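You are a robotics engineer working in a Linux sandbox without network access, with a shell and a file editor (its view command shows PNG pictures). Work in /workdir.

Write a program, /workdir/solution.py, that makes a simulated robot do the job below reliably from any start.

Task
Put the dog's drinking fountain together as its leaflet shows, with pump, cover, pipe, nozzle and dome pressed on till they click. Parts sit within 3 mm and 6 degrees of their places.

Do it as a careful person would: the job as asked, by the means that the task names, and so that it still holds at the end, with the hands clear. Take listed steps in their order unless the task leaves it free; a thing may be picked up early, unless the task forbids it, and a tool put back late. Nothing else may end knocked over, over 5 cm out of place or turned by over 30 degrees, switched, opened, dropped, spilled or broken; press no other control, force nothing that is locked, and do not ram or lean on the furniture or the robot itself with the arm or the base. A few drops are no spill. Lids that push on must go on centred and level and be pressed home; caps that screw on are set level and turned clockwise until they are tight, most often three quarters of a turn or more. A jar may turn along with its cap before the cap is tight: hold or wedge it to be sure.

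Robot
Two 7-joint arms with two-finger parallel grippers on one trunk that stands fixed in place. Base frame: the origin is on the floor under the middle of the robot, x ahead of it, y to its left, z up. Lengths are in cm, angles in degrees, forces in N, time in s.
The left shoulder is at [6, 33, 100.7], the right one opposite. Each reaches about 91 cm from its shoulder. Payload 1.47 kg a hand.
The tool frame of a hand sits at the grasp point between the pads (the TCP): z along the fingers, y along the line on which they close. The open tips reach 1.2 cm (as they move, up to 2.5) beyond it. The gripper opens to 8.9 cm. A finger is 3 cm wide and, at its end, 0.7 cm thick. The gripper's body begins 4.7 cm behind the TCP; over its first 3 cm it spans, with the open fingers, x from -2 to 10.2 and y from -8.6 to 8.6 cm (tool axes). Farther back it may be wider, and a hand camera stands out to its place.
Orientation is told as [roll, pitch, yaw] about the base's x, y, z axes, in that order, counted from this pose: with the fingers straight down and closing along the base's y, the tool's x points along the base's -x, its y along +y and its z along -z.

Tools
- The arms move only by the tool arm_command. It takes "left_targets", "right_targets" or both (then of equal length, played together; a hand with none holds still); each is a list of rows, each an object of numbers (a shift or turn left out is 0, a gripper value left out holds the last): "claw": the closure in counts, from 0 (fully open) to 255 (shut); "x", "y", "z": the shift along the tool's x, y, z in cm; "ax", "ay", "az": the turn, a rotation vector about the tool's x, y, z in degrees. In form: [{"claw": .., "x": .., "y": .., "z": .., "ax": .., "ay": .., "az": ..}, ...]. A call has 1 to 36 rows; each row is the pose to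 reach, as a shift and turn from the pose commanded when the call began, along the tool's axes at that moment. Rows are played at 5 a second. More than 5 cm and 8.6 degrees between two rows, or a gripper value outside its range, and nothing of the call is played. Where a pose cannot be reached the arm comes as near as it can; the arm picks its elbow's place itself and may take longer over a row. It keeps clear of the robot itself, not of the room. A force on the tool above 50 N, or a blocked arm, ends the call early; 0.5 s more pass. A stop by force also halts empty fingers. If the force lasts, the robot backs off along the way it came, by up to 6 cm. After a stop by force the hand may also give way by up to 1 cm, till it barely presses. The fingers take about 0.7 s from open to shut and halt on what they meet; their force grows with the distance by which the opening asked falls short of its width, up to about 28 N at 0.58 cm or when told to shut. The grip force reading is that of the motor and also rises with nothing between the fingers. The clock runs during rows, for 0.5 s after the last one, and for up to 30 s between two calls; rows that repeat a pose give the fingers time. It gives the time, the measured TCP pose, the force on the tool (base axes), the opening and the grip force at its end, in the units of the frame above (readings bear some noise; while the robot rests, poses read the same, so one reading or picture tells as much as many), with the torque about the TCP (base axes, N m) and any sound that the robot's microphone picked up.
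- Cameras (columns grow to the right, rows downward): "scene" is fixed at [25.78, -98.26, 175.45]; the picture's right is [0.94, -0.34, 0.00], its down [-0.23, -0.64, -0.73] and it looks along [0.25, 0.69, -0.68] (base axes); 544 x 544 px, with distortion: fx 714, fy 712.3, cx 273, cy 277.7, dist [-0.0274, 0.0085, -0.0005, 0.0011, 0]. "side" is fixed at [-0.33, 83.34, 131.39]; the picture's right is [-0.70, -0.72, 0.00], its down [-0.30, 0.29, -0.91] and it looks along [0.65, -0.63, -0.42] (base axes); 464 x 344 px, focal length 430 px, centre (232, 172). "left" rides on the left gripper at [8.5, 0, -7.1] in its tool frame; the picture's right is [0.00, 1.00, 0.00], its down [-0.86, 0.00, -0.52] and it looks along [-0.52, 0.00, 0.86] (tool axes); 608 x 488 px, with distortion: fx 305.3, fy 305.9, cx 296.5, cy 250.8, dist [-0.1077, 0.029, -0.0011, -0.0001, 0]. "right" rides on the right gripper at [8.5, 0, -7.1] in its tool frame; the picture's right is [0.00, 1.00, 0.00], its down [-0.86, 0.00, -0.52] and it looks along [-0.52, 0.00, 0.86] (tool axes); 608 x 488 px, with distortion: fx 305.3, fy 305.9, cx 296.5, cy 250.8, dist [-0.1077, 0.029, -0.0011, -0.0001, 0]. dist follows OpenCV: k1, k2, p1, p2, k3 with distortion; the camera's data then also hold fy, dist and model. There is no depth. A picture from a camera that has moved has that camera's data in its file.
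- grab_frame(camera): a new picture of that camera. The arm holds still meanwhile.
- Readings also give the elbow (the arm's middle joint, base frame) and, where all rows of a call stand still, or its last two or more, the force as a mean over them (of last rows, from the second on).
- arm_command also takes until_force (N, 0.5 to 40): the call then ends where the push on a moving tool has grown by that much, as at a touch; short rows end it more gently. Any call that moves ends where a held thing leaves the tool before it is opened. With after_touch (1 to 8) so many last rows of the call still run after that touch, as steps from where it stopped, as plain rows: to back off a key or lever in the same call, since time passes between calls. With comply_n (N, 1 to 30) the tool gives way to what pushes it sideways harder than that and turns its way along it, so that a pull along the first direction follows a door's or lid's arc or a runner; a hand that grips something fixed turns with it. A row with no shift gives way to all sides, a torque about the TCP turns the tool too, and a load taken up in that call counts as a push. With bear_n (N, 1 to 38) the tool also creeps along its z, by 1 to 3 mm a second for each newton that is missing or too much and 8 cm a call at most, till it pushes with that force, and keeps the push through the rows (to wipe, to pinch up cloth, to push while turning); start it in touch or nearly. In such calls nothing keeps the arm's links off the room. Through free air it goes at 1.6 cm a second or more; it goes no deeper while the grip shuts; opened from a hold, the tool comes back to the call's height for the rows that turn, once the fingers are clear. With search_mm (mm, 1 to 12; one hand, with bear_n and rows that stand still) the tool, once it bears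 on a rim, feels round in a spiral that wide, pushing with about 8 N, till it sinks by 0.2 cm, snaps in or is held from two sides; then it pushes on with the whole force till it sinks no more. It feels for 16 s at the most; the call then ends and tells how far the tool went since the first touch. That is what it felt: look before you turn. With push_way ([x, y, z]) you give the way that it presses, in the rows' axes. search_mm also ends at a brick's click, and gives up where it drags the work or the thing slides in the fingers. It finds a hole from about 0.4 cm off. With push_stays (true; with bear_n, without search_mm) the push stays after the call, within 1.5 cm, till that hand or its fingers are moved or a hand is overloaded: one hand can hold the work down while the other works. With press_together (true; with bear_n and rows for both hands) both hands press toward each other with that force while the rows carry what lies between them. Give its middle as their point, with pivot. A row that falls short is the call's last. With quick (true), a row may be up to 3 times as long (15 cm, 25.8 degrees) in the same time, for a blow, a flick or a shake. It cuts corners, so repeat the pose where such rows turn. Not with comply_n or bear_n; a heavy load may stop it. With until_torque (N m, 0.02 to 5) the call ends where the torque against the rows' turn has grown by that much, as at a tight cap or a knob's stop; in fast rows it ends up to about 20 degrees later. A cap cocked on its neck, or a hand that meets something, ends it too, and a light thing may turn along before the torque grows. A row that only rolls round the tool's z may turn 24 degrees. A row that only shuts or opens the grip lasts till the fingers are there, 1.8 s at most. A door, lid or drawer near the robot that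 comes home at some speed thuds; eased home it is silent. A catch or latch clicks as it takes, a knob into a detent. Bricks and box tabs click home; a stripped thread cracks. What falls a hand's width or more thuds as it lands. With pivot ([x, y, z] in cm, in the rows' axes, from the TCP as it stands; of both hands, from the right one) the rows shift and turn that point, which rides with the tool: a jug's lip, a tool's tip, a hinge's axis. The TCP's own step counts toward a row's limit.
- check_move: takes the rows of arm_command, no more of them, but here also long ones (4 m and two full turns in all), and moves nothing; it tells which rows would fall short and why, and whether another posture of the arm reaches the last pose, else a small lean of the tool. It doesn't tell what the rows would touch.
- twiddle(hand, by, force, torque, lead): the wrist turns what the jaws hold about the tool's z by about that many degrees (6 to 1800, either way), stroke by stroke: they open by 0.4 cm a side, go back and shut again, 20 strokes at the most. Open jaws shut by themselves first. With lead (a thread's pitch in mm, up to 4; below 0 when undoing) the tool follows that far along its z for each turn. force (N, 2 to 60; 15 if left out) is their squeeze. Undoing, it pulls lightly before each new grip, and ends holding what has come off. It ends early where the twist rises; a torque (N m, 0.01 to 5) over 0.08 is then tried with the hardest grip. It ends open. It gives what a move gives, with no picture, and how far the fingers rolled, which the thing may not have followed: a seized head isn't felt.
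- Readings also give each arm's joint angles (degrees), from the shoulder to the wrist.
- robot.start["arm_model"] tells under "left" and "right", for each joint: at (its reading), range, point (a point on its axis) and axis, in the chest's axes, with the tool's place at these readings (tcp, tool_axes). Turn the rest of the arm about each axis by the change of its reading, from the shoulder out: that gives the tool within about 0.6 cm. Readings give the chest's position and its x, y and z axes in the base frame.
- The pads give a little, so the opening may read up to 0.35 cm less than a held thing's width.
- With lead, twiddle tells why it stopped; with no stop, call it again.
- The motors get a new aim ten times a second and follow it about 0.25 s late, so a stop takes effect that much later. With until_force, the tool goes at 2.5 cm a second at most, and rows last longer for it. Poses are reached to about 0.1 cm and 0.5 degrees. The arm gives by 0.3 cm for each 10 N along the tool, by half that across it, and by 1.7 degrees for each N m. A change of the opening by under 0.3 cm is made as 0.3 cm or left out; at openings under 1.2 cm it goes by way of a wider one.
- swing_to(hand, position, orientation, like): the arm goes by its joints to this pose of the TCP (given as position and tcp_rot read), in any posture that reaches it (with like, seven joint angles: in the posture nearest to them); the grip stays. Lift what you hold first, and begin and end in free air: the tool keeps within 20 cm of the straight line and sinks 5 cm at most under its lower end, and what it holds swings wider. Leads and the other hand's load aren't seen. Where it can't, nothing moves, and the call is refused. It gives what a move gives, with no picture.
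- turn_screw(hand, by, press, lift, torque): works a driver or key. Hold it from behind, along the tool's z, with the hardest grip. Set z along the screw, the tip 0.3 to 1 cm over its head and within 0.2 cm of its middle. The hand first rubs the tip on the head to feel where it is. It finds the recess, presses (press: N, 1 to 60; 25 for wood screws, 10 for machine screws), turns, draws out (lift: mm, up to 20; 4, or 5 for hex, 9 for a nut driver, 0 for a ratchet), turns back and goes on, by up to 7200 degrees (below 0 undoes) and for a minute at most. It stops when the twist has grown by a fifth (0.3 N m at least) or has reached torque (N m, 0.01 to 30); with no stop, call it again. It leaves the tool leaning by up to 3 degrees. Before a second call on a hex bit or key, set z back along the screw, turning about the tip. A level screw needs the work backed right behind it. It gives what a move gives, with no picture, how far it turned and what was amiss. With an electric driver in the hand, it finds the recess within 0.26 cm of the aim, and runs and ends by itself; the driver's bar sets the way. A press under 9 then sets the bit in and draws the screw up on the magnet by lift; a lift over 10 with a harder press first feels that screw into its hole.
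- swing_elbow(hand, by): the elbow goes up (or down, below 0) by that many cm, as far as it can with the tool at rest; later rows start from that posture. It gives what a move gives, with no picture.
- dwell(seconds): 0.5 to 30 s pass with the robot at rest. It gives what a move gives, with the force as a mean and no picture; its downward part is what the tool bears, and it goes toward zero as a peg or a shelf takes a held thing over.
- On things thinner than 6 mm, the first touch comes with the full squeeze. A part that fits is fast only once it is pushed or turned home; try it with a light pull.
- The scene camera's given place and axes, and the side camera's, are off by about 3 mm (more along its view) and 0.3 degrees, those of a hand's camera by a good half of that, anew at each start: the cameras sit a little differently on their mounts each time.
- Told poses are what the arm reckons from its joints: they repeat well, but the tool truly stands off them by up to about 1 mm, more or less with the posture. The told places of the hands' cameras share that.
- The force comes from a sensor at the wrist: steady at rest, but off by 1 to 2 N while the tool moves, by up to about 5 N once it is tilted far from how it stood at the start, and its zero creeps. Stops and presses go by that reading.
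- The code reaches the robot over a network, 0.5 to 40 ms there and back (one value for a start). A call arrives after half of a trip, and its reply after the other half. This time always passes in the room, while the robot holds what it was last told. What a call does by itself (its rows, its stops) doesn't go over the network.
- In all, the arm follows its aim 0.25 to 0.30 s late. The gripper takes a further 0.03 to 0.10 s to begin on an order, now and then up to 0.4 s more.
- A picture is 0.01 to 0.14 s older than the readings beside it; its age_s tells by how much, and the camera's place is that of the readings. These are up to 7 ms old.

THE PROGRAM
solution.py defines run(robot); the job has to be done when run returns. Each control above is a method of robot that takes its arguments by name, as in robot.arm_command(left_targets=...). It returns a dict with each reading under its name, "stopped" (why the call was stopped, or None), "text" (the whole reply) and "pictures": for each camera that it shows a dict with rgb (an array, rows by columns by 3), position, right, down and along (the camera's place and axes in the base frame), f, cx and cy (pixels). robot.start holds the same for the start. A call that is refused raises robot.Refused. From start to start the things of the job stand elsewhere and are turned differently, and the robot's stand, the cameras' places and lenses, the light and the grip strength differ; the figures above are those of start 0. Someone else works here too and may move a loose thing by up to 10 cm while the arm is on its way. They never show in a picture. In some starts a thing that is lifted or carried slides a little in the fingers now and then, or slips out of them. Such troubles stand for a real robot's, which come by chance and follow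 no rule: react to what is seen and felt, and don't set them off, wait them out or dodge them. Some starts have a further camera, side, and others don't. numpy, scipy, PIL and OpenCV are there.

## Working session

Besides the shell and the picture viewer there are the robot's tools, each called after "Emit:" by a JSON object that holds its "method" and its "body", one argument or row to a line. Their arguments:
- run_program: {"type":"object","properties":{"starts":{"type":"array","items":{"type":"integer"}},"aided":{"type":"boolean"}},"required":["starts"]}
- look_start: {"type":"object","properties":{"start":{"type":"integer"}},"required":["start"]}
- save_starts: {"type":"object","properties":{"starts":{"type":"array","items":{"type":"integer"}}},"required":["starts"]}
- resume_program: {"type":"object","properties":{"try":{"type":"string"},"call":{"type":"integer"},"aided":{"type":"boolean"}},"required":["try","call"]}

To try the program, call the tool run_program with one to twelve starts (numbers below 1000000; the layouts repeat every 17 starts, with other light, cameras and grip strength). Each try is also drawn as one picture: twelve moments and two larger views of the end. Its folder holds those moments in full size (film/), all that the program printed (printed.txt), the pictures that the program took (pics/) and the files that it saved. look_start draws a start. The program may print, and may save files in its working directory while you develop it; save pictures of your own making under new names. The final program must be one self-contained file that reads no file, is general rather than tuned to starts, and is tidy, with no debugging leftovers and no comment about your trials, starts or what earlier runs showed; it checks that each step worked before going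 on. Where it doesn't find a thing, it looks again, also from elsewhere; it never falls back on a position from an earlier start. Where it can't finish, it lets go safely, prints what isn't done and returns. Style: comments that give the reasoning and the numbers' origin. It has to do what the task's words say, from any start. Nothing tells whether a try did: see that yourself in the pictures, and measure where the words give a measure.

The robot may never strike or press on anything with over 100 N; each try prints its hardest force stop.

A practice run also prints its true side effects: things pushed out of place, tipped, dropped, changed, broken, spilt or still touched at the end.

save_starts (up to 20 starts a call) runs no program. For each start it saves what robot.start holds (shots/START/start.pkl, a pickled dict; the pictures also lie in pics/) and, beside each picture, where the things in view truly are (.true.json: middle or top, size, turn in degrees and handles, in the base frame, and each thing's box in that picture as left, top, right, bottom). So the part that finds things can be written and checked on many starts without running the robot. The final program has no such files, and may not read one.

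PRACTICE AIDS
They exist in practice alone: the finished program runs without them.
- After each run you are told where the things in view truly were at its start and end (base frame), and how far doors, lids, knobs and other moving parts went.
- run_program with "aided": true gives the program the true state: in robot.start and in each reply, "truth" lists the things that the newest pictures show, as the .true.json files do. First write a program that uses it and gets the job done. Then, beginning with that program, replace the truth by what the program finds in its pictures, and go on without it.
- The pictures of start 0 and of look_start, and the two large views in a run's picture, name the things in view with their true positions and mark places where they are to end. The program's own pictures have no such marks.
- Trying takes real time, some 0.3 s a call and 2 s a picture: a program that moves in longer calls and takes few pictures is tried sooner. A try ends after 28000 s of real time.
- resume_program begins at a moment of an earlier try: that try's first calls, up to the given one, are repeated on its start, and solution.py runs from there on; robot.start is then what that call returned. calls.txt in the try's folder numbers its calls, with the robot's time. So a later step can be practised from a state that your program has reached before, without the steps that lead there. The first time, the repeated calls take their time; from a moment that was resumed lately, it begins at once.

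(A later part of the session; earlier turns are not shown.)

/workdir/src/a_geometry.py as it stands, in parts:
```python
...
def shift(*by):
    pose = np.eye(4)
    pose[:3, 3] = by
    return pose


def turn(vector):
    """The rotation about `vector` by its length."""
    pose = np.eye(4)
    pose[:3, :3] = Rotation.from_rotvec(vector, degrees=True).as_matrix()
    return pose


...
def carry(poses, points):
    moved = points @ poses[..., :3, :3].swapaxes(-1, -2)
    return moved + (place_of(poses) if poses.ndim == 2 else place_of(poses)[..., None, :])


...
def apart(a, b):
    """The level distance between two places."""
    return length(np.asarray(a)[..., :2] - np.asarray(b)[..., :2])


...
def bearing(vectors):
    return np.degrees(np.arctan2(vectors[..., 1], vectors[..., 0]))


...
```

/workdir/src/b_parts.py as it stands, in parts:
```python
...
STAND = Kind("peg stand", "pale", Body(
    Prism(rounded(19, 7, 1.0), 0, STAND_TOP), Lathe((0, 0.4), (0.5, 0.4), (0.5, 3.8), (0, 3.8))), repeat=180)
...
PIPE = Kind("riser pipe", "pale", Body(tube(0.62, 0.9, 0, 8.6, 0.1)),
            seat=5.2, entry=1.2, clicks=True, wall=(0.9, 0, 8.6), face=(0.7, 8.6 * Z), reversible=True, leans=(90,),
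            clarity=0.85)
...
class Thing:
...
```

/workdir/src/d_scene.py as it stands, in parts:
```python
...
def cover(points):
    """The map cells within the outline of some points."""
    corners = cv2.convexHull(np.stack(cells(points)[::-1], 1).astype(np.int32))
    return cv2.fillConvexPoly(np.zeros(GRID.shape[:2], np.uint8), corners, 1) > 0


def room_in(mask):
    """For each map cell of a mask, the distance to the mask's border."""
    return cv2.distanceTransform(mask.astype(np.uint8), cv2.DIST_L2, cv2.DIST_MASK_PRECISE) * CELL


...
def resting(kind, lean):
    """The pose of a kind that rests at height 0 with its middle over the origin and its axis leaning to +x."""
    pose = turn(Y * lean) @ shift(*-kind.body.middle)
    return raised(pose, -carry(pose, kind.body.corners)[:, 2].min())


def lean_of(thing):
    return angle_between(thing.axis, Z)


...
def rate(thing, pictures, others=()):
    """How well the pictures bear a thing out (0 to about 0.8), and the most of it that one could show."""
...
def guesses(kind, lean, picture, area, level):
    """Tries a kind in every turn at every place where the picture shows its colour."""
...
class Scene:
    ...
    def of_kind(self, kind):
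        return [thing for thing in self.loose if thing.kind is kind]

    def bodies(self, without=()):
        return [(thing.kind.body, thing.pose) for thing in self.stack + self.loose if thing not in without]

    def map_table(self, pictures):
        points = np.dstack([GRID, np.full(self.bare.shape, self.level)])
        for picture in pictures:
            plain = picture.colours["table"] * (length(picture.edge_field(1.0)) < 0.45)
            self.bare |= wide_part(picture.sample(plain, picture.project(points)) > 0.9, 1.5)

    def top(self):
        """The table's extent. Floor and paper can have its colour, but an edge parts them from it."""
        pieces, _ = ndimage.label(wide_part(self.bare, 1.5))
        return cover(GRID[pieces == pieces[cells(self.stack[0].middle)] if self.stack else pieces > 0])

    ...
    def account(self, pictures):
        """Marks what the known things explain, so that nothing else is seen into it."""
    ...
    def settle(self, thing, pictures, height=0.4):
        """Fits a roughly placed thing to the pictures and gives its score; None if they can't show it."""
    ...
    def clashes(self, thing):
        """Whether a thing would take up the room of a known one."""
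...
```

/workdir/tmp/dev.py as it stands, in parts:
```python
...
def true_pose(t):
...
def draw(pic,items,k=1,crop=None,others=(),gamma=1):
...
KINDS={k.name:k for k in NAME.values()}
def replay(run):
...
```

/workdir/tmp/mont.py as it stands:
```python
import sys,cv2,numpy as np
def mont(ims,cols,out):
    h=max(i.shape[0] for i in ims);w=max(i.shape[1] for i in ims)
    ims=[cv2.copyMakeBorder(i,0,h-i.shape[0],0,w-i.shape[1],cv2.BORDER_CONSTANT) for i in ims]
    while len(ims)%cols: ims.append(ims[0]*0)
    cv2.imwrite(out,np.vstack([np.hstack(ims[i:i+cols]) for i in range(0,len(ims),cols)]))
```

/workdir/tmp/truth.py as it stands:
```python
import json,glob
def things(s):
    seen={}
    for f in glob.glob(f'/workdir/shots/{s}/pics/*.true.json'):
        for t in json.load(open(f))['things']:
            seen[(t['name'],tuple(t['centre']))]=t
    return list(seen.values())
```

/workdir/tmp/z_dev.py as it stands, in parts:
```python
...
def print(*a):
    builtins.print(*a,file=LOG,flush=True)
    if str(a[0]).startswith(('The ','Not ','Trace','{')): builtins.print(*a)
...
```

```bash
cd /workdir; for d in runs/01[1-8]_start*; do f=$d/log.txt; [ -f $f ] || f=$d/printed.txt; echo "== $d: $(grep -c . $f)"; grep -n "left the tool\|thud\|confirm .* False\|stack False\|^The .*:\|^Not" $f | grep -v "^[0-9]*:The \(38\|in hand\|pressed\|feel\)" | cut -c1-170 | head -14; done
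```

```text
== runs/011_start8: 64
53:The impeller: there is no way to bring it to its place.
54:The impeller: there is no way to bring it to its place.
55:The impeller: there is no way to bring it to its place.
56:The impeller: there is no way to bring it to its place.
57:The impeller: there is no way to bring it to its place.
58:The impeller: there is no way to bring it to its place.
59:The impeller: there is no way to bring it to its place.
60:The impeller: there is no way to bring it to its place.
61:The impeller: there is no way to bring it to its place.
62:The impeller: there is no way to bring it to its place.
63:Not done: the impeller could not be fitted.
== runs/012_start8: 300
155:  !! t294 right heard=None stopped=stopped in row 5 (right hand): the held thing left the tool; the commanded pose is now the measured one [65.94 -1.74 81.18] tilt2 a
156:The foam sleeve: stopped in row 5 (right hand): the held thing left the tool; the commanded pose is now the measured one.
185:The foam sleeve: it is nowhere to be seen.
200:The foam sleeve: the arm fell short of its aim.
207:The foam sleeve: the arm fell short of its aim.
214:The foam sleeve: the arm fell short of its aim.
221:The foam sleeve: the arm fell short of its aim.
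228:The foam sleeve: the arm fell short of its aim.
235:The foam sleeve: the arm fell short of its aim.
266:The foam sleeve: it is nowhere to be seen.
281:The foam sleeve: the arm fell short of its aim.
282:Not done: the foam sleeve could not be fitted.
== runs/013_start0: 196
148:The foam sleeve: its top is -2.1 cm off.
165:  !! t301 left heard=None stopped=stopped in row 5 (left hand): the held thing left the tool; the commanded pose is now the measured one [76.65 11.93 83.27] tilt10 az
166:  !! MOVE left 1 from [76.68 11.89 84.11] tilt10 az-15 [20.  56.3 -6.2 55.7  5.6 58.1 -0.5] to [76.61 11.96 79.8 ] tilt10 az-15 at [76.65 11.93 83.27] tilt10 az-15 [1
167:The foam sleeve: stopped in row 5 (left hand): the held thing left the tool; the commanded pose is now the measured one.
194:The foam sleeve: it is nowhere to be seen.
195:Not done: the foam sleeve could not be fitted.
== runs/013_start3: 488
120:  !! t248 right heard=None stopped=stopped in row 1 (right hand): the held thing left the tool; the commanded pose is now the measured one [ 54.53 -37.34  76.77] tilt
379:The nozzle: it does not go in.
399:The nozzle: as it is held now, the hand has no room.
486:The nozzle: it does not go in.
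487:Not done: the nozzle could not be fitted.
== runs/013_start5: 191
63:  confirm nozzle False 0.28 [63.27 28.73 75.37] lean91 e[0.07 0.33 0.07] a140.0
66:The impeller: the nozzle is no longer where it was.
134:  !! t275 right heard=None stopped=stopped in row 6 (right hand): the held thing left the tool; the commanded pose is now the measured one [68.18  8.99 80.93] tilt10 
135:  !! MOVE right 1 from [68.2   9.03 82.51] tilt10 az30 [ 29.   63.7  12.4  45.3 -12.9  62.2   8.8] to [68.19  9.02 78.42] tilt10 az30 at [68.18  8.99 80.93] tilt10 az
136:The foam sleeve: stopped in row 6 (right hand): the held thing left the tool; the commanded pose is now the measured one.
139:  !! t295 right heard=thud, thud stopped=None [ 32.01 -49.93 107.95] tilt0 az-30 w8.83
162:The foam sleeve: it is nowhere to be seen.
189:The foam sleeve: it is nowhere to be seen.
190:Not done: the foam sleeve could not be fitted.
== runs/013_start8: 156
140:The foam sleeve: its top is +2.8 cm off.
153:The foam sleeve: there is no way to bring it to its place.
154:The foam sleeve: there is no way to bring it to its place.
155:Not done: the foam sleeve could not be fitted.
== runs/014_start3: 87
8:  !! t250 right heard=None stopped=stopped in row 1 (right hand): the held thing left the tool; the commanded pose is now the measured one [ 54.54 -37.27  76.85] tilt0 
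== runs/015_start3: 37
== runs/016_start3: 73
8:  !! t249 right heard=None stopped=stopped in row 1 (right hand): the held thing left the tool; the commanded pose is now the measured one [ 54.5  -37.28  76.83] tilt0 
== runs/017_start18: 439
68:  confirm impeller False 0.00 [77.62 25.34 75.29] lean0 e[ 4.42 -6.66 -0.01] a0.0
70:The impeller: the impeller is no longer where it was.
152:  !! t302 right heard=None stopped=stopped in row 4 (right hand): the held thing left the tool; the commanded pose is now the measured one [70.17  3.77 82.54] tilt10 
== runs/017_start19: 569
133:  !! t242 left heard=None stopped=stopped in row 4 (left hand): the held thing left the tool; the commanded pose is now the measured one [ 51.27 -21.62  81.76] tilt10
134:  !! MOVE left 1 from [ 51.22 -21.71  76.86] tilt10 az-45 [ 41.1  55.4  14.6  70.9 -18.2  45.7  15.4] to [ 51.22 -21.71  81.86] tilt10 az-45 at [ 51.27 -21.62  81.76]
135:The foam sleeve: stopped in row 4 (left hand): the held thing left the tool; the commanded pose is now the measured one.
161:  !! t304 left heard=None stopped=stopped in row 1 (left hand): the held thing left the tool; the commanded pose is now the measured one [71.18  6.35 81.52] tilt8 az-
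349:The steel plate: there is no way to put it down as it is held.
544:The dome: its top is -0.7 cm off.
560:The dome: there is no way to put it down as it is held.
564:The dome: something is in the way on the table.
565:Not done: the dome could not be fitted.
== runs/017_start21: 403
198:The filter holder: it has to be taken in another way.
347:The nozzle: its top is +0.4 cm off.
374:The nozzle: it is nowhere to be seen.
401:The nozzle: it is nowhere to be seen.
402:Not done: the nozzle could not be fitted.
== runs/017_start23: 581
95:  confirm pump cover False 0.00 [ 63.58 -40.06  75.63] lean0 e[ 5.28 -6.06  0.03] a0.0
97:The pump cover: the pump cover is no longer where it was.
470:The dome: its top is -0.8 cm off.
560:The dome: its top is -0.8 cm off.
579:The dome: there is no way to bring it to its place.
580:Not done: the dome could not be fitted.
== runs/017_start24: 395
160:  confirm nozzle False 0.19 [48.65 41.67 75.62] lean180 e[ 0.05 -0.63 -0.18] a113.0
163:The riser pipe: the nozzle is no longer where it was.
== runs/017_start26: 203
64:  confirm slotted tower False 0.00 [67.37 36.54 78.  ] lean0 e[-3.13 -7.56  0.  ] a0.0
67:The impeller: the slotted tower is no longer where it was.
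147:The foam sleeve: its top is -0.4 cm off.
174:The foam sleeve: it is nowhere to be seen.
201:The foam sleeve: it is nowhere to be seen.
202:Not done: the foam sleeve could not be fitted.
== runs/017_start27: 460
404:The nozzle: its top is +0.5 cm off.
431:The nozzle: it is nowhere to be seen.
458:The nozzle: it is nowhere to be seen.
459:Not done: the nozzle could not be fitted.
== runs/017_start28: 504
448:The nozzle: its top is +0.3 cm off.
475:The nozzle: it is nowhere to be seen.
502:The nozzle: it is nowhere to be seen.
503:Not done: the nozzle could not be fitted.
== runs/017_start29: 428
143:  !! t277 right heard=None stopped=stopped in row 1 (right hand): the held thing left the tool; the commanded pose is now the measured one [71.26 -4.37 81.42] tilt8 a
184:The riser pipe: the arm fell short of its aim.
186:The riser pipe: the arm fell short of its aim.
372:The nozzle: its top is +0.4 cm off.
399:The nozzle: it is nowhere to be seen.
426:The nozzle: it is nowhere to be seen.
427:Not done: the nozzle could not be fitted.
== runs/017_start30: 144
88:The pump: it is nowhere to be seen.
115:The pump: it is nowhere to be seen.
142:The pump: it is nowhere to be seen.
143:Not done: the pump could not be fitted.
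== runs/017_start31: 454
== runs/017_start32: 210
32:  confirm pump False 0.00 [49.96 13.53 75.64] lean0 e[-3.14 -5.57  0.04] a0.0
34:The pump: the pump is no longer where it was.
154:The foam sleeve: its top is -0.5 cm off.
181:The foam sleeve: it is nowhere to be seen.
208:The foam sleeve: it is nowhere to be seen.
209:Not done: the foam sleeve could not be fitted.
== runs/018_start0: 259
== runs/018_start1: 165
132:The riser pipe: its top is +0.4 cm off.
161:The riser pipe: it is nowhere to be seen.
162:Not done: the riser pipe could not be fitted.
== runs/018_start10: 267
131:  confirm impeller False 0.26 [55.52 36.57 75.95] lean90 e[ 6.32 -6.93  0.65] a90.0
133:The nozzle: the impeller is no longer where it was.
== runs/018_start15: 224
== runs/018_start16: 46
31:  confirm dome False 0.22 [81.87 28.84 75.07] lean0 e[ 0.07 -0.06  0.07] a0.0
34:The pump: the dome is no longer where it was.
40:  confirm dome False 0.17 [81.79 28.93 75.07] lean0 e[-0.01  0.03  0.07] a0.0
42:The pump: the dome is no longer where it was.
43:Not done: the pump could not be fitted.
== runs/018_start2: 262
== runs/018_start26: 98
68:The pump: its top is +0.3 cm off.
94:The pump: the arm fell short of its aim.
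95:Not done: the pump could not be fitted.
== runs/018_start3: 236
== runs/018_start30: 229
== runs/018_start5: 133
128:The nozzle: there is no way to bring it to its place.
129:The nozzle: there is no way to bring it to its place.
130:Not done: the nozzle could not be fitted.
== runs/018_start7: 132
105:  !! t218 left heard=None stopped=stopped in row 7 (left hand): the held thing left the tool; the commanded pose is now the measured one [58.6  23.21 91.79] tilt0 az-
106:  !! MOVE left 10 from [53.51 34.75 88.06] tilt0 az0 [ 60.3  16.8 -65.5 122.6  19.7  52.1 -16.6] to [63.92 10.4  90.21] tilt0 az-15 at [58.6  23.21 91.79] tilt0 az-7 
107:The riser pipe: stopped in row 7 (left hand): the held thing left the tool; the commanded pose is now the measured one.
128:The riser pipe: there is no way to bring it to its place.
129:Not done: the riser pipe could not be fitted.
== runs/018_start8: 148
130:  confirm peg stand False 0.28 [52.07 24.27 76.08] lean0 e[ 0.07 -0.63  0.18] a0.0 y-1.0
133:The nozzle: the peg stand is no longer where it was.
142:  confirm peg stand False 0.12 [52.06 23.76 76.08] lean0 e[ 0.06 -1.14  0.18] a0.0 y-0.4
144:The nozzle: the peg stand is no longer where it was.
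145:Not done: the nozzle could not be fitted.
```

```bash
cd /workdir; sed -n 335,362p runs/017_start19/log.txt | cut -c1-170; echo ...; sed -n 535,566p runs/017_start19/log.txt | cut -c1-170 | grep -v nudge; echo; grep -h "  hold" runs/01[78]*/log.txt | awk '{print}' | python3 -c "
import sys,re,numpy as np
for l in sys.stdin:
    m=re.findall(r'\[([^\]]*)\]',l); d,r=[np.array(x.split(),float) for x in m[:2]]; e=np.array(m[2].split(),float) if len(m)>2 else np.zeros(3)
    a=float(l.split(' a')[-1].split()[0]) if len(m)>2 else 0
    a=min(a,180-a)
    if np.linalg.norm(d)>0.3 or np.linalg.norm(r)>4 or np.linalg.norm(e)>0.3 or a>4: print(l.strip())
"
```

```text
  FEEL 0.00 clicks=3 t610
ROUTE steel plate right [ 76.36 -14.61  78.41] tilt19 az15 -> seat
 pic52 right t625 [ 76.45 -14.54  87.39] tilt19 az15 w8.83
  confirm steel plate True 0.64 [ 76.03 -14.56  75.28] lean0 e[-0.07 -0.06  0.08] a0.0
   lower free=True off[-0.01  0.06  0.06] q[ 167.  -58. -139.   76.  -49.   42.   25.]
 pic53 right t631 [ 76.12 -14.47  80.09] tilt19 az15 w4.48
  confirm steel plate True 0.61 [ 76.03 -14.56  75.28] lean0 e[-0.07 -0.06  0.08] a0.0
   lower free=True off[-0.04 -0.03 -0.09] q[ 166.  -61. -136.   75.  -54.   43.   27.]
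   grip 0.0 -> 3.0 27.4N F[ 0.6  0.6 -1. ]
  !! cannot reach right [70.62  6.6  88.32] tilt19 az28
  !! cannot reach right [70.63  6.57 88.32] tilt19 az13
  !! cannot reach right [70.59  6.64 88.32] tilt19 az58
  !! cannot reach right [70.64  6.55 88.32] tilt19 az-2
  !! cannot reach right [70.56  6.65 88.32] tilt19 az73
The steel plate: there is no way to put it down as it is held.
 pic54 right t638 [ 55.82 -20.02  82.3 ] tilt19 az15 w3.0
  hold 0.38 d[0.02 0.02 0.01] r[ 0.33 -0.72  0.11] e[-0.04 -0.06  0.15] a0.8
   lower free=True off[0.07 0.08 0.02] q[ 141.  -29. -131.  130.  -62.   20.   46.]
   sink free=False off[0.1  0.02 0.52]
ROUTE steel plate left [ 56.08 -20.33  78.33] tilt10 az-45 -> seat
 pic55 left t659 [ 55.91 -20.42  87.38] tilt10 az-45 w8.83
  confirm steel plate True 0.66 [ 55.77 -19.97  75.28] lean0 e[-0.13  0.03  0.08] a0.0
   lower free=True off[ 0.   -0.01 -0.03] q[ 32.  60.  26.  60. -28.  55.  14.]
 pic56 left t664 [ 56.11 -20.31  79.91] tilt10 az-45 w4.52
  confirm steel plate True 0.61 [ 55.74 -19.94  75.28] lean0 e[-0.16  0.06  0.08] a0.0
   lower free=True off[-0.01  0.06  0.02] q[ 32.  62.  26.  60. -28.  54.  14.]
   grip 0.0 -> 3.0 27.9N F[-0.1 -0.2 -0.2]
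 pic57 left t672 [63.28  8.77 93.82] tilt10 az-17 w3.0
...
 pic67 left t868 [71.42  6.29 92.48] tilt10 az-17 w4.72
The dev push [0.15 0.01 1.02] e[-0.02 -0.12 -1.62] a5.0
   lower free=True off[ 0.01 -0.02 -0.04] q[ -5.  43.  43.  74. -36.  58.  25.]
   sink free=True off[-0.02  0.04  0.05]
  FEEL -0.75 clicks=3 t878
The dome: its top is -0.7 cm off.
 pic68 left t882 [63.88  6.34 94.07] tilt39 az0 w8.88
  search dome: 0.72 [72.55 -7.24 75.08] lean0 e[ 0.25 -0.64 -0.02] a180.0
ROUTE dome right [72.55 -7.48 76.83] tilt19 az90 -> seat cpu2
 pic69 right t900 [72.59 -7.49 87.65] tilt19 az90 w8.81
  confirm dome True 0.52 [72.27 -7.01 75.08] lean0 e[-0.03 -0.41 -0.02] a180.0
   lower free=True off[-0.01  0.02  0.04] q[ 166.  -76. -114.   59.  -50.   66.  -56.]
 pic70 right t906 [72.26 -7.22 79.36] tilt19 az90 w6.31
  confirm dome True 0.40 [72.19 -7.19 75.08] lean0 e[-0.11 -0.59 -0.02] a180.0
   lower free=True off[ 0.02 -0.04 -0.08] q[ 165.  -78. -115.   61.  -51.   64.  -56.]
   grip 0.0 -> 4.76 27.9N F[ 1.1  0.6 -0.5]
  !! cannot reach right [70.37  6.37 91.66] tilt19 az28
  !! cannot reach right [70.34  6.43 91.66] tilt19 az13
  !! cannot reach right [70.45  6.28 91.66] tilt19 az58
  !! cannot reach right [70.34  6.49 91.66] tilt19 az-2
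  !! cannot reach right [70.51  6.26 91.66] tilt19 az73
The dome: there is no way to put it down as it is held.
 pic71 right t914 [51.64  9.25 84.65] tilt19 az45 w4.76
  hold 0.65 d[ 0.79  0.01 -0.77] r[0.12 5.39 0.06] e[-0.   -0.11  1.05] a173.8
   lower free=False off[-0.    0.06  0.2 ] q[ 174.  -58. -121.  100.  -68.   48.   38.]
The dome: something is in the way on the table.
Not done: the dome could not be fitted.
In leaving: there is no way to put it down as it is held.

hold 0.55 d[ 0.12 -0.05  0.53] r[-0.24 -0.13 -0.  ] e[0.02 0.04 0.1 ] a1.2
hold 0.32 d[0.05 0.03 0.03] r[ 0. -0.  0.] e[0.03 0.09 0.88] a0.9
hold 0.70 d[-0.29 -0.13  0.1 ] r[-0.07  0.12  0.05] e[ 0.08 -0.17  0.15] a1.1
hold 0.61 d[-0.28 -0.01  0.22] r[ 0.66  0.55 -0.15] e[-0.17  0.07 -0.14] a0.9 y0.3
hold 0.65 d[ 0.79  0.01 -0.77] r[0.12 5.39 0.06] e[-0.   -0.11  1.05] a173.8
hold 0.77 d[-0.04 -0.11 -0.02] r[-0.  0.  0.] e[0.15 0.07 0.07] a89.1
hold 0.74 d[ 0.07 -0.09  0.05] r[ 0. -0. -0.] e[0.03 0.1  0.04] a91.0
hold 0.59 d[ 0.31 -0.02  0.4 ] r[ 0.17  1.74 -0.01] e[ 0.15 -0.01  0.26] a1.8
hold 0.42 d[ 0.11 -0.05  0.07] r[ 0. -0.  0.] e[ 0.24 -0.01  0.5 ] a0.2
hold 0.54 d[ 0.06 -0.07  0.04] r[ 0. -0.  0.] e[0.05 0.03 0.48] a0.2
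hold 0.41 d[-0.01  0.03 -0.  ] r[ 0. -0.  0.] e[0.04 0.03 0.83] a0.2
hold 0.77 d[-0.13 -0.04  0.2 ] r[ 0.38 -0.61  0.06] e[-0.04  0.17 -0.29] a0.1 y-0.2
hold 0.98 d[0.02 0.01 0.01] r[-0. -0.  0.] e[-0.07  0.2  -0.11] a63.8
hold 0.77 d[0.   0.01 0.  ] r[-0.  0. -0.] e[-0.06 -0.08 -0.36] a0.3
hold 0.91 d[-0.06  0.01 -0.04] r[ 0.  0. -0.] e[-0.07  0.01 -0.04] a115.0
hold 0.72 d[0.01 0.07 0.  ] r[ 0. -0.  0.] e[ 0.08 -0.08 -0.32] a1.1
hold 0.72 d[ 0.01 -0.03  0.01] r[0. 0. 0.] e[ 0.09 -0.12 -0.37] a0.9
```

```bash
cd /workdir; sed -n 20,46p runs/018_start16/log.txt | cut -c1-170; echo; sed -n 96,132p runs/018_start7/log.txt | cut -c1-150 | grep -v "search .*none"; cat tmp/t12.py; cat tmp/t31.py
```

```text
  search impeller: none cpu15
 pic7 left t71 [64.99 35.18 90.15] tilt39 az-0 w8.89
  search impeller: 0.81 [72.06 35.34 75.25] lean0 e[ 0.06  0.04 -0.05] a0.0
   lower free=True off[-0.01 -0.04 -0.04] q[ 69.  32. -40. 116.  30.  43. -20.]
   sink free=False off[-0.05 -0.07  2.06]
     nudge d[ 0.04  0.03 -0.01] r0.2 F[ 0.1 -0.3  2.5] c[-0.04  0.03 -0.2 ]
     nudge d[ 0.04  0.03 -0.01] r0.2 F[-0.1 -0.4  4.6] c[-0.09  0.01 -0.32]
     nudge d[0.14 0.07 0.01] r0.0 F[-0.2 -0.2 -0.1] c[ 0.04  0.03 -0.01]
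  FEEL 0.07 clicks=0 t87
ROUTE pump left [80.91  7.32 78.12] tilt27 az-15 -> seat
 pic8 left t94 [80.88  7.36 87.67] tilt27 az-15 w8.89
  confirm dome False 0.22 [81.87 28.84 75.07] lean0 e[ 0.07 -0.06  0.07] a0.0
  confirm pump True 0.59 [81.08  7.38 75.67] lean0 e[-0.02 -0.02  0.07] a0.0
  search dome: none
The pump: the dome is no longer where it was.
 pic9 left t98 [71.85 28.8  87.31] tilt39 az-0 w8.89
  search dome: 0.82 [81.79 28.93 75.07] lean0 e[-0.01  0.03  0.07] a0.0
ROUTE pump left [80.88  7.43 78.12] tilt27 az-15 -> seat
 pic10 left t102 [80.95  7.61 86.49] tilt27 az-15 w8.89
  confirm pump True 0.57 [81.06  7.37 75.67] lean0 e[-0.04 -0.03  0.07] a0.0
  confirm dome False 0.17 [81.79 28.93 75.07] lean0 e[-0.01  0.03  0.07] a0.0
  search dome: none
The pump: the dome is no longer where it was.
Not done: the pump could not be fitted.
SWING left [ 32.9 -50.6 -40.4 125.8 -30.3  96.1  30.8] [ 133.7   33.3 -170.6  128.1    5.2   84.8   -9. ] 4.0 None
SWING left [ 133.7   33.3 -170.6  128.1    5.2   84.8   -9. ] [-33.5 -32.6   0.1 128.1   0.2  84.6  -3.7] 4.3 None
{'arm_command': 302.9, 'grab_frame': 22.2, 'check_move': 10.1, 'swing_to': 27.2} real 628 cpu 70 mounts [array([-0.21,  0.15,  0.16]), array([-0.16, -0.19,  0.14])] level

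  FEEL 0.13 clicks=2 t194
ROUTE riser pipe left [53.39 34.75 83.02] tilt0 az0 -> seat
 pic16 left t207 [53.37 34.79 87.51] tilt0 az0 w8.83
  confirm riser pipe True 0.75 [53.49 34.77 79.22] lean0 e[0.09 0.07 0.12] a0.0
   lower free=True off[-0.02 -0.03  0.  ] q[ 60.  18. -64. 124.  21.  50. -18.]
 pic17 left t210 [53.47 34.74 86.97] tilt0 az-0 w3.35
  confirm riser pipe True 0.78 [53.48 34.75 79.22] lean0 e[0.08 0.05 0.12] a0.0
   lower free=True off[-0.   -0.01  0.07] q[ 54.  23. -58. 125.  27.  46. -22.]
   grip 0.0 -> 1.8 27.2N F[ 0.5  0.1 -0.3]
  !! t218 left heard=None stopped=stopped in row 7 (left hand): the held thing left the tool; the commanded pose is now the measured one [58.6  23.21 
  !! MOVE left 10 from [53.51 34.75 88.06] tilt0 az0 [ 60.3  16.8 -65.5 122.6  19.7  52.1 -16.6] to [63.92 10.4  90.21] tilt0 az-15 at [58.6  23.21 91
The riser pipe: stopped in row 7 (left hand): the held thing left the tool; the commanded pose is now the measured one.
 pic18 left t222 [51.4  23.19 88.54] tilt39 az-0 w8.87
 pic19 left t226 [46.28 34.72 87.82] tilt39 az-0 w8.87
 pic20 left t230 [46.84 49.99 87.54] tilt39 az0 w8.87
 pic21 left t235 [64.86 50.14 87.29] tilt39 az0 w8.87
 pic22 left t240 [46.76 30.02 87.28] tilt39 az-0 w8.87
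 pic23 left t244 [64.79 30.06 87.24] tilt39 az0 w8.87
 pic24 left t249 [46.95  9.88 87.28] tilt39 az0 w8.87
 pic25 left t252 [64.88  9.96 87.27] tilt39 az0 w8.87
 pic26 left t256 [71.85 23.8  87.33] tilt39 az0 w8.87
 pic27 right t267 [46.83 -9.92 89.85] tilt39 az-0 w8.8
  search riser pipe: 0.47 [70.03  5.37 74.71] lean81 e[ 20.93 -24.23  -0.79] a150.0
The riser pipe: there is no way to bring it to its place.
Not done: the riser pipe could not be fitted.
SWING left [  49.9   28.6 -111.5  104.2 -153.4  -87.2  144.3] [ 134.8   33.5 -171.1  128.3    4.9   84.4   -8.4] 6.2 None
SWING left [ 134.8   33.5 -171.1  128.3    4.9   84.4   -8.4] [-33.3 -33.    0.2 128.5   0.2  84.   -3.1] 4.6 None
{'arm_command': 850.4, 'grab_frame': 49.9, 'check_move': 77.4, 'swing_to': 33.1} real 1275 cpu 87 mounts [array([0.13, 0.15, 0.01]), array([-0.18, -0.
from dev import *
import time
def dbg(pl,th):
    tools,holds=grasps(th.kind); a=pl.ways(pl.site_of(th),tools)[0]; b=pl.ways(pl.seat(th.kind),tools)[0]
    for n,c in (('pick',a),('seat',b)):
        print(' ',th.kind.name,n,[sorted({int(round(angle_between(t[:3,2],-Z))*np.sign(t[2,0])) for t in tools[np.isfinite(r)]}) for r in c])
    print('  stops',[s[0].poses[0][:2,3] for s in pl.stops(th.kind,False,[th])])
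for s in map(int,sys.argv[1:]):
    T=[t for t in things(s) if t['name'] in NAME]
    D=pickle.load(open(f'shots/{s}/start.pkl','rb'))
    arms=[Arm(type('L',(),dict(readings=D)),h) for h in ('left','right')]; sc=Scene(74.)
    for t in T:
        th=Thing(NAME[t['name']],true_pose(t))
        if abs(th.pose[2,3]-74)<.2 and t['tilt']<3: th.pose[2,3]=74
        if th.kind is FILTER: th.pose=shift(*t['centre'][:2],74)@turn(Z*t['yaw'])@shift(0,-2.85,0)
        (sc.stack if th.kind is BASIN else sc.loose).append(th)
    b=sc.stack[0]
    sc.bare[(GRID[...,0]>42)&(GRID[...,0]<110)&(abs(GRID[...,1])<72)]=True
    xl=max([b.middle[0]+12.3]+[t.middle[0]+t.kind.body.radius+2 for t in sc.loose if abs(t.middle[1]-b.middle[1])<27])
    sc.bare[(GRID[...,0]>xl)&(abs(GRID[...,1]-b.middle[1])<22)]=False
    pl=Planner(arms,sc); o=''; t0=time.time()
    def d(a,T): return f"{a.side[0]}{angle_between(T[:3,2],-Z):.0f}/{a.twist(T):.0f}"
    for k in ORDER:
        o+=' | '+k.name.split()[-1][:4]
        for n in range(4):
            th=sc.of_kind(k)[0]
            try:
                a,pp,g,site=pl.route(th); tool=pp@g
                if not k.repeat or is_lying(th): th.pose=pp
                held=inverse(tool)@th.pose
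                # as planned pose may be turned
                site,pose=pl.placing(a,held,[site])
            except Trouble as e: o+=' FAIL '+str(e); dbg(pl,th); sc.loose.remove(th); pose=pl.seat(k).poses[0]; sc.stack.append(Thing(k,pose)); break
            o+=f" {d(a,tool)}>{d(a,pose@inverse(held))}"; sc.loose.remove(th)
            if site.is_seat:
                sc.stack.append(Thing(k,pose))
                try: a2,T2=pl.pressing(carry(pose,k.face[1]),k.face[0],a); o+=' p'+d(a2,T2).split('/')[0]
                except Trouble: o+=' NOPRESS'
                break
            sc.loose.append(Thing(k,pose)); o+=f"@{pose[0,3]:.0f},{pose[1,3]:.0f}"
    print(s,round(time.time()-t0),o,flush=True)
from dev import *
get=replay('017_start30')
sc=Scene(74.0); ps=[get(k)[0] for k in range(1,7)]; sc.map_table(ps)
p,s2,_,T=get(16); sc.stack,sc.loose=s2.stack,s2.loose
for t in sc.stack+sc.loose: sc.bare|=room_in(~cover(carry(t.pose,t.kind.body.corners)))<1
sc.map_table([get(k)[0] for k in range(7,17)])
area = (room_in(sc.top()) > 0.5) & (room_in(~sc.foreign(PUMP.body.radius + 2)) > 1)
P=true_pose([t for t in T if t['name']=='pump'][0]); print('area',area[cells(place_of(P))],'bare',sc.bare[cells(place_of(P))], 'foreign',sc.foreign()[cells(place_of(P))])
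for q in ps+[p]: print(rate(Thing(PUMP,P),[q],sc.bodies()))
m=np.dstack([sc.bare*255,area*255,sc.foreign()*255]).astype(np.uint8)[::-1,::-1]
m=cv2.resize(m,None,fx=0.85,fy=0.85)
cv2.imwrite('tmp/o.png',np.vstack([np.pad(m,((0,0),(0,1216-m.shape[1]),(0,0))),np.hstack([draw(ps[5],[]),draw(p,[])])]))
```

```bash
cd /workdir; grep -B3 -A12 "e\[0.03 0.09 0.88\]\|e\[ 0.24 -0.01  0.5 \]\|e\[0.04 0.03 0.83\]" runs/01[78]*/log.txt | grep -v nudge | cut -c1-150 | head -60; cat > tmp/t32.py <<'E'
from dev import *
get=replay('018_start7')
ims=[]
for n in (18,19,22):
    p,sc,l,T=get(n); t=[t for t in T if t['name']=='riser pipe']
    print(n,t and {k:t[0][k] for k in ('centre','tilt','yaw')})
    if t: print(rate(Thing(PIPE,true_pose(t[0])),[p],sc.bodies(without=sc.of_kind(STAND))))
    ims.append(draw(p,[(PIPE.body,true_pose(t[0]))] if t else []))
cv2.imwrite('tmp/o.png',np.hstack(ims))
E
python3 tmp/t32.py
```

```text
runs/017_start18/log.txt-  stack True 0.67 [70.68  4.46 77.17] e[0.08 0.26 0.07] a0.0 top e[0.08 0.26 0.04] a0.0
runs/017_start18/log.txt-   lower free=True off[-0.01  0.   -0.04] q[ 29.  58.  -1.  52.   4.  60. -18.]
runs/017_start18/log.txt- pic26 right t300 [70.29  3.99 83.71] tilt10 az45 w4.72
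runs/017_start18/log.txt:  hold 0.32 d[0.05 0.03 0.03] r[ 0. -0.  0.] e[0.03 0.09 0.88] a0.9
runs/017_start18/log.txt-  stack True 0.65 [70.56  4.26 77.17] e[-0.04  0.06  0.07] a0.0 top e[-0.04  0.06  0.04] a0.0
runs/017_start18/log.txt-  !! t302 right heard=None stopped=stopped in row 4 (right hand): the held thing left the tool; the commanded pose is now the
runs/017_start18/log.txt-   sink free=True off[ 0.06 -0.   -0.03]
runs/017_start18/log.txt-   lower free=True off[-0.1   0.07 -0.1 ] q[32. 54. -4. 62.  4. 48. -2.]
runs/017_start18/log.txt-   sink free=False off[0.05 0.02 2.17]
runs/017_start18/log.txt-  FEEL 0.07 clicks=2 t318
runs/017_start18/log.txt-ROUTE riser pipe left [54.34 23.75 83.08] tilt10 az-16 -> seat
runs/017_start18/log.txt- pic27 left t333 [54.32 23.67 87.46] tilt10 az-16 w8.88
--
runs/017_start24/log.txt-  stack True 0.43 [67.06  9.54 77.15] e[ 0.16 -0.06  0.05] a0.0 top e[ 0.16 -0.06  0.02] a0.0
runs/017_start24/log.txt-   lower free=True off[-0.04  0.03  0.05] q[ 10.  46.  16.  73. -12.  64.  12.]
runs/017_start24/log.txt- pic23 left t262 [66.8   9.62 83.51] tilt2 az-15 w4.77
runs/017_start24/log.txt:  hold 0.42 d[ 0.11 -0.05  0.07] r[ 0. -0.  0.] e[ 0.24 -0.01  0.5 ] a0.2
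runs/017_start24/log.txt-  stack True 0.44 [66.82  9.62 77.15] e[-0.08  0.02  0.05] a0.0 top e[-0.08  0.02  0.02] a0.0
runs/017_start24/log.txt-   sink free=False off[ 0.06 -0.02  0.26]
runs/017_start24/log.txt-   lower free=True off[-0.03  0.05 -0.07] q[ 10.  44.  16.  76. -12.  61.  12.]
runs/017_start24/log.txt-   sink free=False off[ 0.09 -0.02  2.08]
runs/017_start24/log.txt-  FEEL -0.03 clicks=2 t279
runs/017_start24/log.txt-ROUTE riser pipe left [53.44 34.8  82.92] tilt0 az4 -> seat
runs/017_start24/log.txt- pic24 left t287 [53.4  34.59 87.22] tilt0 az4 w8.83
runs/017_start24/log.txt-  confirm riser pipe True 0.76 [53.37 34.72 79.12] lean0 e[-0.03  0.02  0.02] a0.0
--
runs/017_start28/log.txt-  stack True 0.64 [75.85 13.21 77.12] e[0.05 0.01 0.02] a0.0 top e[ 0.05  0.01 -0.01] a0.0
runs/017_start28/log.txt-   lower free=True off[-0.1   0.04 -0.07] q[ 18.  41.  -4.  90.  23.  24. -33.]
runs/017_start28/log.txt- pic23 left t261 [74.79 13.73 83.29] tilt27 az-30 w4.77
runs/017_start28/log.txt:  hold 0.41 d[-0.01  0.03 -0.  ] r[ 0. -0.  0.] e[0.04 0.03 0.83] a0.2
runs/017_start28/log.txt-  stack True 0.66 [75.84 13.21 77.12] e[0.04 0.01 0.02] a0.0 top e[ 0.05  0.01 -0.01] a0.0
runs/017_start28/log.txt-   sink free=True off[-0.01 -0.06 -0.  ]
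runs/017_start28/log.txt-   lower free=True off[ 0.03 -0.03 -0.01] q[ 25.  50. -14.  71.  15.  45.  -7.]
runs/017_start28/log.txt-   sink free=False off[ 0.06 -0.01  2.1 ]
runs/017_start28/log.txt-  FEEL -0.01 clicks=2 t277
runs/017_start28/log.txt-ROUTE riser pipe left [54.94 35.47 83.03] tilt10 az0 -> seat
runs/017_start28/log.txt- pic24 left t283 [54.98 35.51 87.29] tilt10 az-0 w8.83
runs/017_start28/log.txt-  confirm riser pipe True 0.78 [55.34 35.56 79.09] lean0 e[-0.06 -0.04 -0.01] a0.0
runs/017_start28/log.txt-   lower free=True off[ 0.09 -0.04  0.04] q[ 22.   6. -25. 130.   6.  34.  -7.]
18 {'centre': [49.1, 29.6, 75.5], 'tilt': 99, 'yaw': -106.0}
(np.float64(-0.07554363801307057), np.float64(0.6095238095238096))
19 {'centre': [49.1, 29.6, 75.5], 'tilt': 99, 'yaw': -106.0}
(np.float64(-0.06745512305866307), np.float64(0.9295774647887324))
22 {'centre': [49.1, 29.6, 75.5], 'tilt': 99, 'yaw': -106.0}
(np.float64(-0.09086854067217408), np.float64(0.9316239316239316))
```

View /workdir/tmp/o.png

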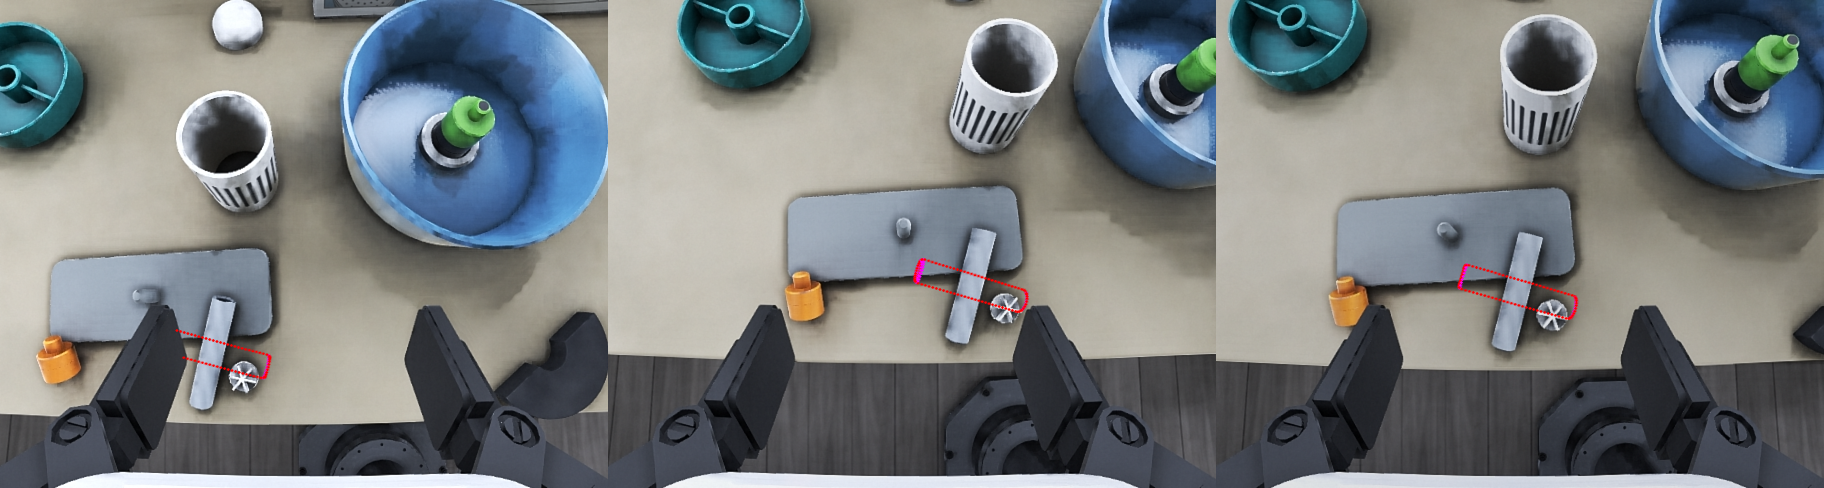

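```bash
cd /workdir; sed -n 124,165p runs/017_start19/log.txt | cut -c1-190; for d in runs/017_start*; do echo $d; sed -n '/ROUTE foam/,/FEEL/p' $d/log.txt | grep "grip\|hold\|!!\|ROUTE" | cut -c1-120; done
```

```text
     nudge [71.23  6.29 83.02] F[ 0.9 -0.8  2.5] w0.0
  FEEL 0.02 clicks=2 t224
ROUTE foam sleeve left [ 51.3  -21.72  76.84] tilt10 az-45 -> seat
 pic19 left t232 [ 51.23 -21.62  87.51] tilt10 az-45 w8.81
  confirm foam sleeve True 0.68 [ 50.84 -21.3   75.78] lean0 e[-0.06  0.    0.08] a0.0
   lower free=True off[ 0.03 -0.03  0.02] q[ 40.  52.  16.  70. -17.  50.  14.]
 pic20 left t237 [ 51.24 -21.69  80.55] tilt10 az-45 w6.72
  confirm foam sleeve True 0.65 [ 50.85 -21.29  75.78] lean0 e[-0.05  0.01  0.08] a0.0
   lower free=True off[-0.   -0.04 -0.03] q[ 41.  56.  14.  71. -18.  46.  15.]
  !! t242 left heard=None stopped=stopped in row 4 (left hand): the held thing left the tool; the commanded pose is now the measured one [ 51.27 -21.62  81.76] tilt10 az-45 w4.68
  !! MOVE left 1 from [ 51.22 -21.71  76.86] tilt10 az-45 [ 41.1  55.4  14.6  70.9 -18.2  45.7  15.4] to [ 51.22 -21.71  81.86] tilt10 az-45 at [ 51.27 -21.62  81.76] tilt10 az-45 [ 40.4  50
The foam sleeve: stopped in row 4 (left hand): the held thing left the tool; the commanded pose is now the measured one.
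 pic21 right t255 [ 44.15 -21.64  90.36] tilt39 az-1 w8.81
  search foam sleeve: 0.68 [ 51.06 -21.94  75.78] lean0 e[ 0.06 -0.04  0.08] a0.0
ROUTE foam sleeve left [ 51.42 -22.3   76.84] tilt10 az-45 -> seat
 pic22 left t269 [ 51.33 -22.32  87.39] tilt10 az-45 w8.81
  confirm foam sleeve True 0.67 [ 50.91 -21.97  75.78] lean0 e[-0.09 -0.07  0.08] a0.0
   lower free=True off[ 0.02 -0.01  0.01] q[ 41.  54.  16.  68. -18.  50.  14.]
 pic23 left t273 [ 51.29 -22.34  80.54] tilt10 az-45 w6.72
  confirm foam sleeve True 0.65 [ 50.93 -21.98  75.78] lean0 e[-0.07 -0.08  0.08] a0.0
   lower free=True off[0.02 0.03 0.02] q[ 42.  57.  15.  68. -19.  47.  15.]
 pic24 left t282 [66.48  7.59 84.77] tilt10 az-15 w4.76
  hold 0.58 d[ 0.05 -0.07  0.03] r[-0.  0. -0.] e[-0.06 -0.02  0.03] a0.2
  stack True 0.62 [70.63  6.51 77.21] e[0.03 0.01 0.11] a0.0 top e[0.03 0.01 0.08] a0.0
   lower free=True off[-0.03  0.03  0.02] q[17. 47.  8. 73. -9. 50. 12.]
 pic25 left t285 [71.03  6.36 83.34] tilt10 az-15 w4.76
  hold 0.55 d[-0.    0.01 -0.  ] r[0. 0. 0.] e[-0.01  0.03  0.1 ] a0.6
  stack True 0.60 [70.62  6.51 77.2 ] e[0.02 0.01 0.1 ] a0.0 top e[0.02 0.01 0.08] a0.0
   sink free=True off[-0.02 -0.03 -0.07]
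   lower free=True off[ 0.    0.01 -0.03] q[18. 50.  8. 68. -9. 55. 12.]
   sink free=False off[ 0.06 -0.03  2.08]
     nudge [71.38  6.28 81.53] F[-0.6  0.1  2.6] w3.96
     nudge [71.22  6.33 81.33] F[-1.2  0.2  4.9] w3.96
     nudge [71.16  6.26 81.12] F[ 0.7 -0.2  5.3] w3.96
     nudge [71.13  6.31 81.04] F[-0.5 -0.3  5.6] w3.96
     nudge [71.22  6.39 81.43] F[-3.5  2.3 12.6] w4.12
     nudge [71.22  6.39 81.5 ] F[-0.4  0.7  8.3] w4.12
  !! t304 left heard=None stopped=stopped in row 1 (left hand): the held thing left the tool; the commanded pose is now the measured one [71.18  6.35 81.52] tilt8 az-15 w3.88
     nudge [71.18  6.35 81.52] F[-0.7  0.5  1.9] w3.88
  FEEL -0.08 clicks=2 t305
ROUTE riser pipe left [49.93 30.05 83.12] tilt10 az-0 -> seat
 pic26 left t311 [49.94 30.06 87.59] tilt10 az-0 w8.88
runs/017_start18
ROUTE foam sleeve right [ 51.91 -35.04  76.8 ] tilt10 az-0 -> seat
  hold 0.55 d[ 0.12 -0.05  0.53] r[-0.24 -0.13 -0.  ] e[0.02 0.04 0.1 ] a1.2
  hold 0.32 d[0.05 0.03 0.03] r[ 0. -0.  0.] e[0.03 0.09 0.88] a0.9
  !! t302 right heard=None stopped=stopped in row 4 (right hand): the held thing left the tool; the commanded pose is no
runs/017_start19
ROUTE foam sleeve left [ 51.3  -21.72  76.84] tilt10 az-45 -> seat
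  !! t242 left heard=None stopped=stopped in row 4 (left hand): the held thing left the tool; the commanded pose is now 
  !! MOVE left 1 from [ 51.22 -21.71  76.86] tilt10 az-45 [ 41.1  55.4  14.6  70.9 -18.2  45.7  15.4] to [ 51.22 -21.71 
ROUTE foam sleeve left [ 51.42 -22.3   76.84] tilt10 az-45 -> seat
  hold 0.58 d[ 0.05 -0.07  0.03] r[-0.  0. -0.] e[-0.06 -0.02  0.03] a0.2
  hold 0.55 d[-0.    0.01 -0.  ] r[0. 0. 0.] e[-0.01  0.03  0.1 ] a0.6
  !! t304 left heard=None stopped=stopped in row 1 (left hand): the held thing left the tool; the commanded pose is now 
runs/017_start21
ROUTE foam sleeve right [64.18 -8.29 76.78] tilt10 az60 -> seat
  hold 0.66 d[ 0.01 -0.    0.01] r[-0. -0. -0.] e[-0.06 -0.09 -0.01] a0.1
  hold 0.65 d[-0.03 -0.01 -0.02] r[-0. -0. -0.] e[ 0.01 -0.13  0.09] a0.0
runs/017_start23
ROUTE foam sleeve right [ 61.34 -25.34  76.64] tilt0 az15 -> seat
  hold 0.62 d[-0. -0. -0.] r[0. 0. 0.] e[-0.07 -0.08  0.04] a0.2
  hold 0.62 d[-0.02  0.02 -0.01] r[ 0. -0.  0.] e[-0.1  -0.04  0.04] a1.1
runs/017_start24
ROUTE foam sleeve left [ 44.73 -16.28  76.63] tilt0 az-45 -> seat
  hold 0.59 d[ 0.31 -0.02  0.4 ] r[ 0.17  1.74 -0.01] e[ 0.15 -0.01  0.26] a1.8
  hold 0.42 d[ 0.11 -0.05  0.07] r[ 0. -0.  0.] e[ 0.24 -0.01  0.5 ] a0.2
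runs/017_start26
ROUTE foam sleeve right [ 54.04 -35.95  76.61] tilt0 az0 -> seat
  hold 0.60 d[-0.07  0.04 -0.04] r[ 0. -0.  0.] e[-0.05 -0.04  0.07] a0.9
  hold 0.60 d[0.01 0.   0.01] r[ 0. -0. -0.] e[ 0.   -0.12  0.06] a0.3
runs/017_start27
ROUTE foam sleeve right [ 64.91 -28.95  76.65] tilt0 az0 -> seat
  hold 0.58 d[-0.03  0.05 -0.02] r[-0. -0. -0.] e[-0.07 -0.08  0.1 ] a1.1
  hold 0.55 d[ 0.03 -0.02  0.02] r[-0. -0. -0.] e[-0.04 -0.04  0.  ] a0.3
runs/017_start28
ROUTE foam sleeve left [ 60.77 -25.37  76.88] tilt27 az-45 -> seat
   grip 4.7 -> 4.8 2.1N F[ 0.3 -0.1  0.7]
  hold 0.54 d[ 0.06 -0.07  0.04] r[ 0. -0.  0.] e[0.05 0.03 0.48] a0.2
  hold 0.41 d[-0.01  0.03 -0.  ] r[ 0. -0.  0.] e[0.04 0.03 0.83] a0.2
runs/017_start29
ROUTE foam sleeve right [ 59.54 -32.34  76.7 ] tilt10 az-0 -> seat
  hold 0.61 d[ 0.03 -0.06  0.02] r[ 0. -0.  0.] e[-0.11 -0.01 -0.11] a0.6
  hold 0.60 d[0.01 0.01 0.  ] r[ 0. -0.  0.] e[-0.07 -0.04 -0.11] a0.2
  !! t277 right heard=None stopped=stopped in row 1 (right hand): the held thing left the tool; the commanded pose is no
runs/017_start30
runs/017_start31
ROUTE foam sleeve right [ 49.8  -35.2   76.54] tilt0 az-0 -> seat
   grip 4.7 -> 4.76 2.1N F[-0.6 -0.4  2. ]
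  hold 0.55 d[-0.07  0.05 -0.04] r[ 0. -0.  0.] e[-0.14 -0.14 -0.09] a0.0
  hold 0.55 d[0.01 0.02 0.01] r[ 0. -0.  0.] e[-0.13 -0.16  0.  ] a0.0
runs/017_start32
ROUTE foam sleeve right [ 49.09 -34.36  76.8 ] tilt10 az-0 -> seat
  hold 0.59 d[-0.01  0.01 -0.  ] r[-0. -0.  0.] e[-0.08 -0.01  0.05] a0.3
  hold 0.62 d[ 0. -0.  0.] r[ 0. -0.  0.] e[-0.04  0.02  0.03] a0.2
```

```bash
cd /workdir; cat > tmp/t33.py <<'E'
from dev import *
import time
get=replay('018_start7')
sc=Scene(74.0); sc.map_table([get(k)[0] for k in range(1,7)])
for e in get.L[6:10]:
    for k,q in e['stack']+e['loose']: sc.bare|=room_in(~cover(carry(q,KINDS[k].body.corners)))<1
for n in (18,19,22):
    p,s2,l,T=get(n); sc.stack,sc.loose,sc.level=s2.stack,s2.loose,s2.level
    print([(t.kind.name,t.middle) for t in sc.loose if apart(t.middle,(49,30))<12])
    sc.account([p]); area=room_in(sc.top())>0.5
    G=list(guesses(PIPE,90,p,area,sc.level)); 
    print(n,len(G),[(i,g.middle,round(g.score,2),round(bearing(g.axis))) for i,g in enumerate(G) if apart(g.middle,(49.1,29.6))<2.5])
    g=Thing(PIPE,shift(49.1,29.6,74.3)@turn(Z*-16)@resting(PIPE,90)); print(sc.settle(g,[p]),g.middle,lean_of(g),sc.clashes(g))
E
python3 tmp/t33.py
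```

```text
[('peg stand', array([53.59, 34.88, 76.02])), ('impeller', array([47.45, 27.18, 75.37]))]
18 30 [(12, array([50.  , 29.  , 75.02]), np.float64(0.09), 144)]
0.7619942528070953 [49.04 29.8  75.15] 83.03133715819918 False
[('peg stand', array([53.59, 34.88, 76.02])), ('impeller', array([47.45, 27.18, 75.37]))]
19 30 []
0.8769202453979026 [49.16 29.67 75.5 ] 82.70172404934848 False
[('peg stand', array([53.59, 34.88, 76.02])), ('impeller', array([47.45, 27.18, 75.37]))]
22 30 []
0.8869560334164817 [49.18 29.69 75.46] 82.9816694245005 False
```

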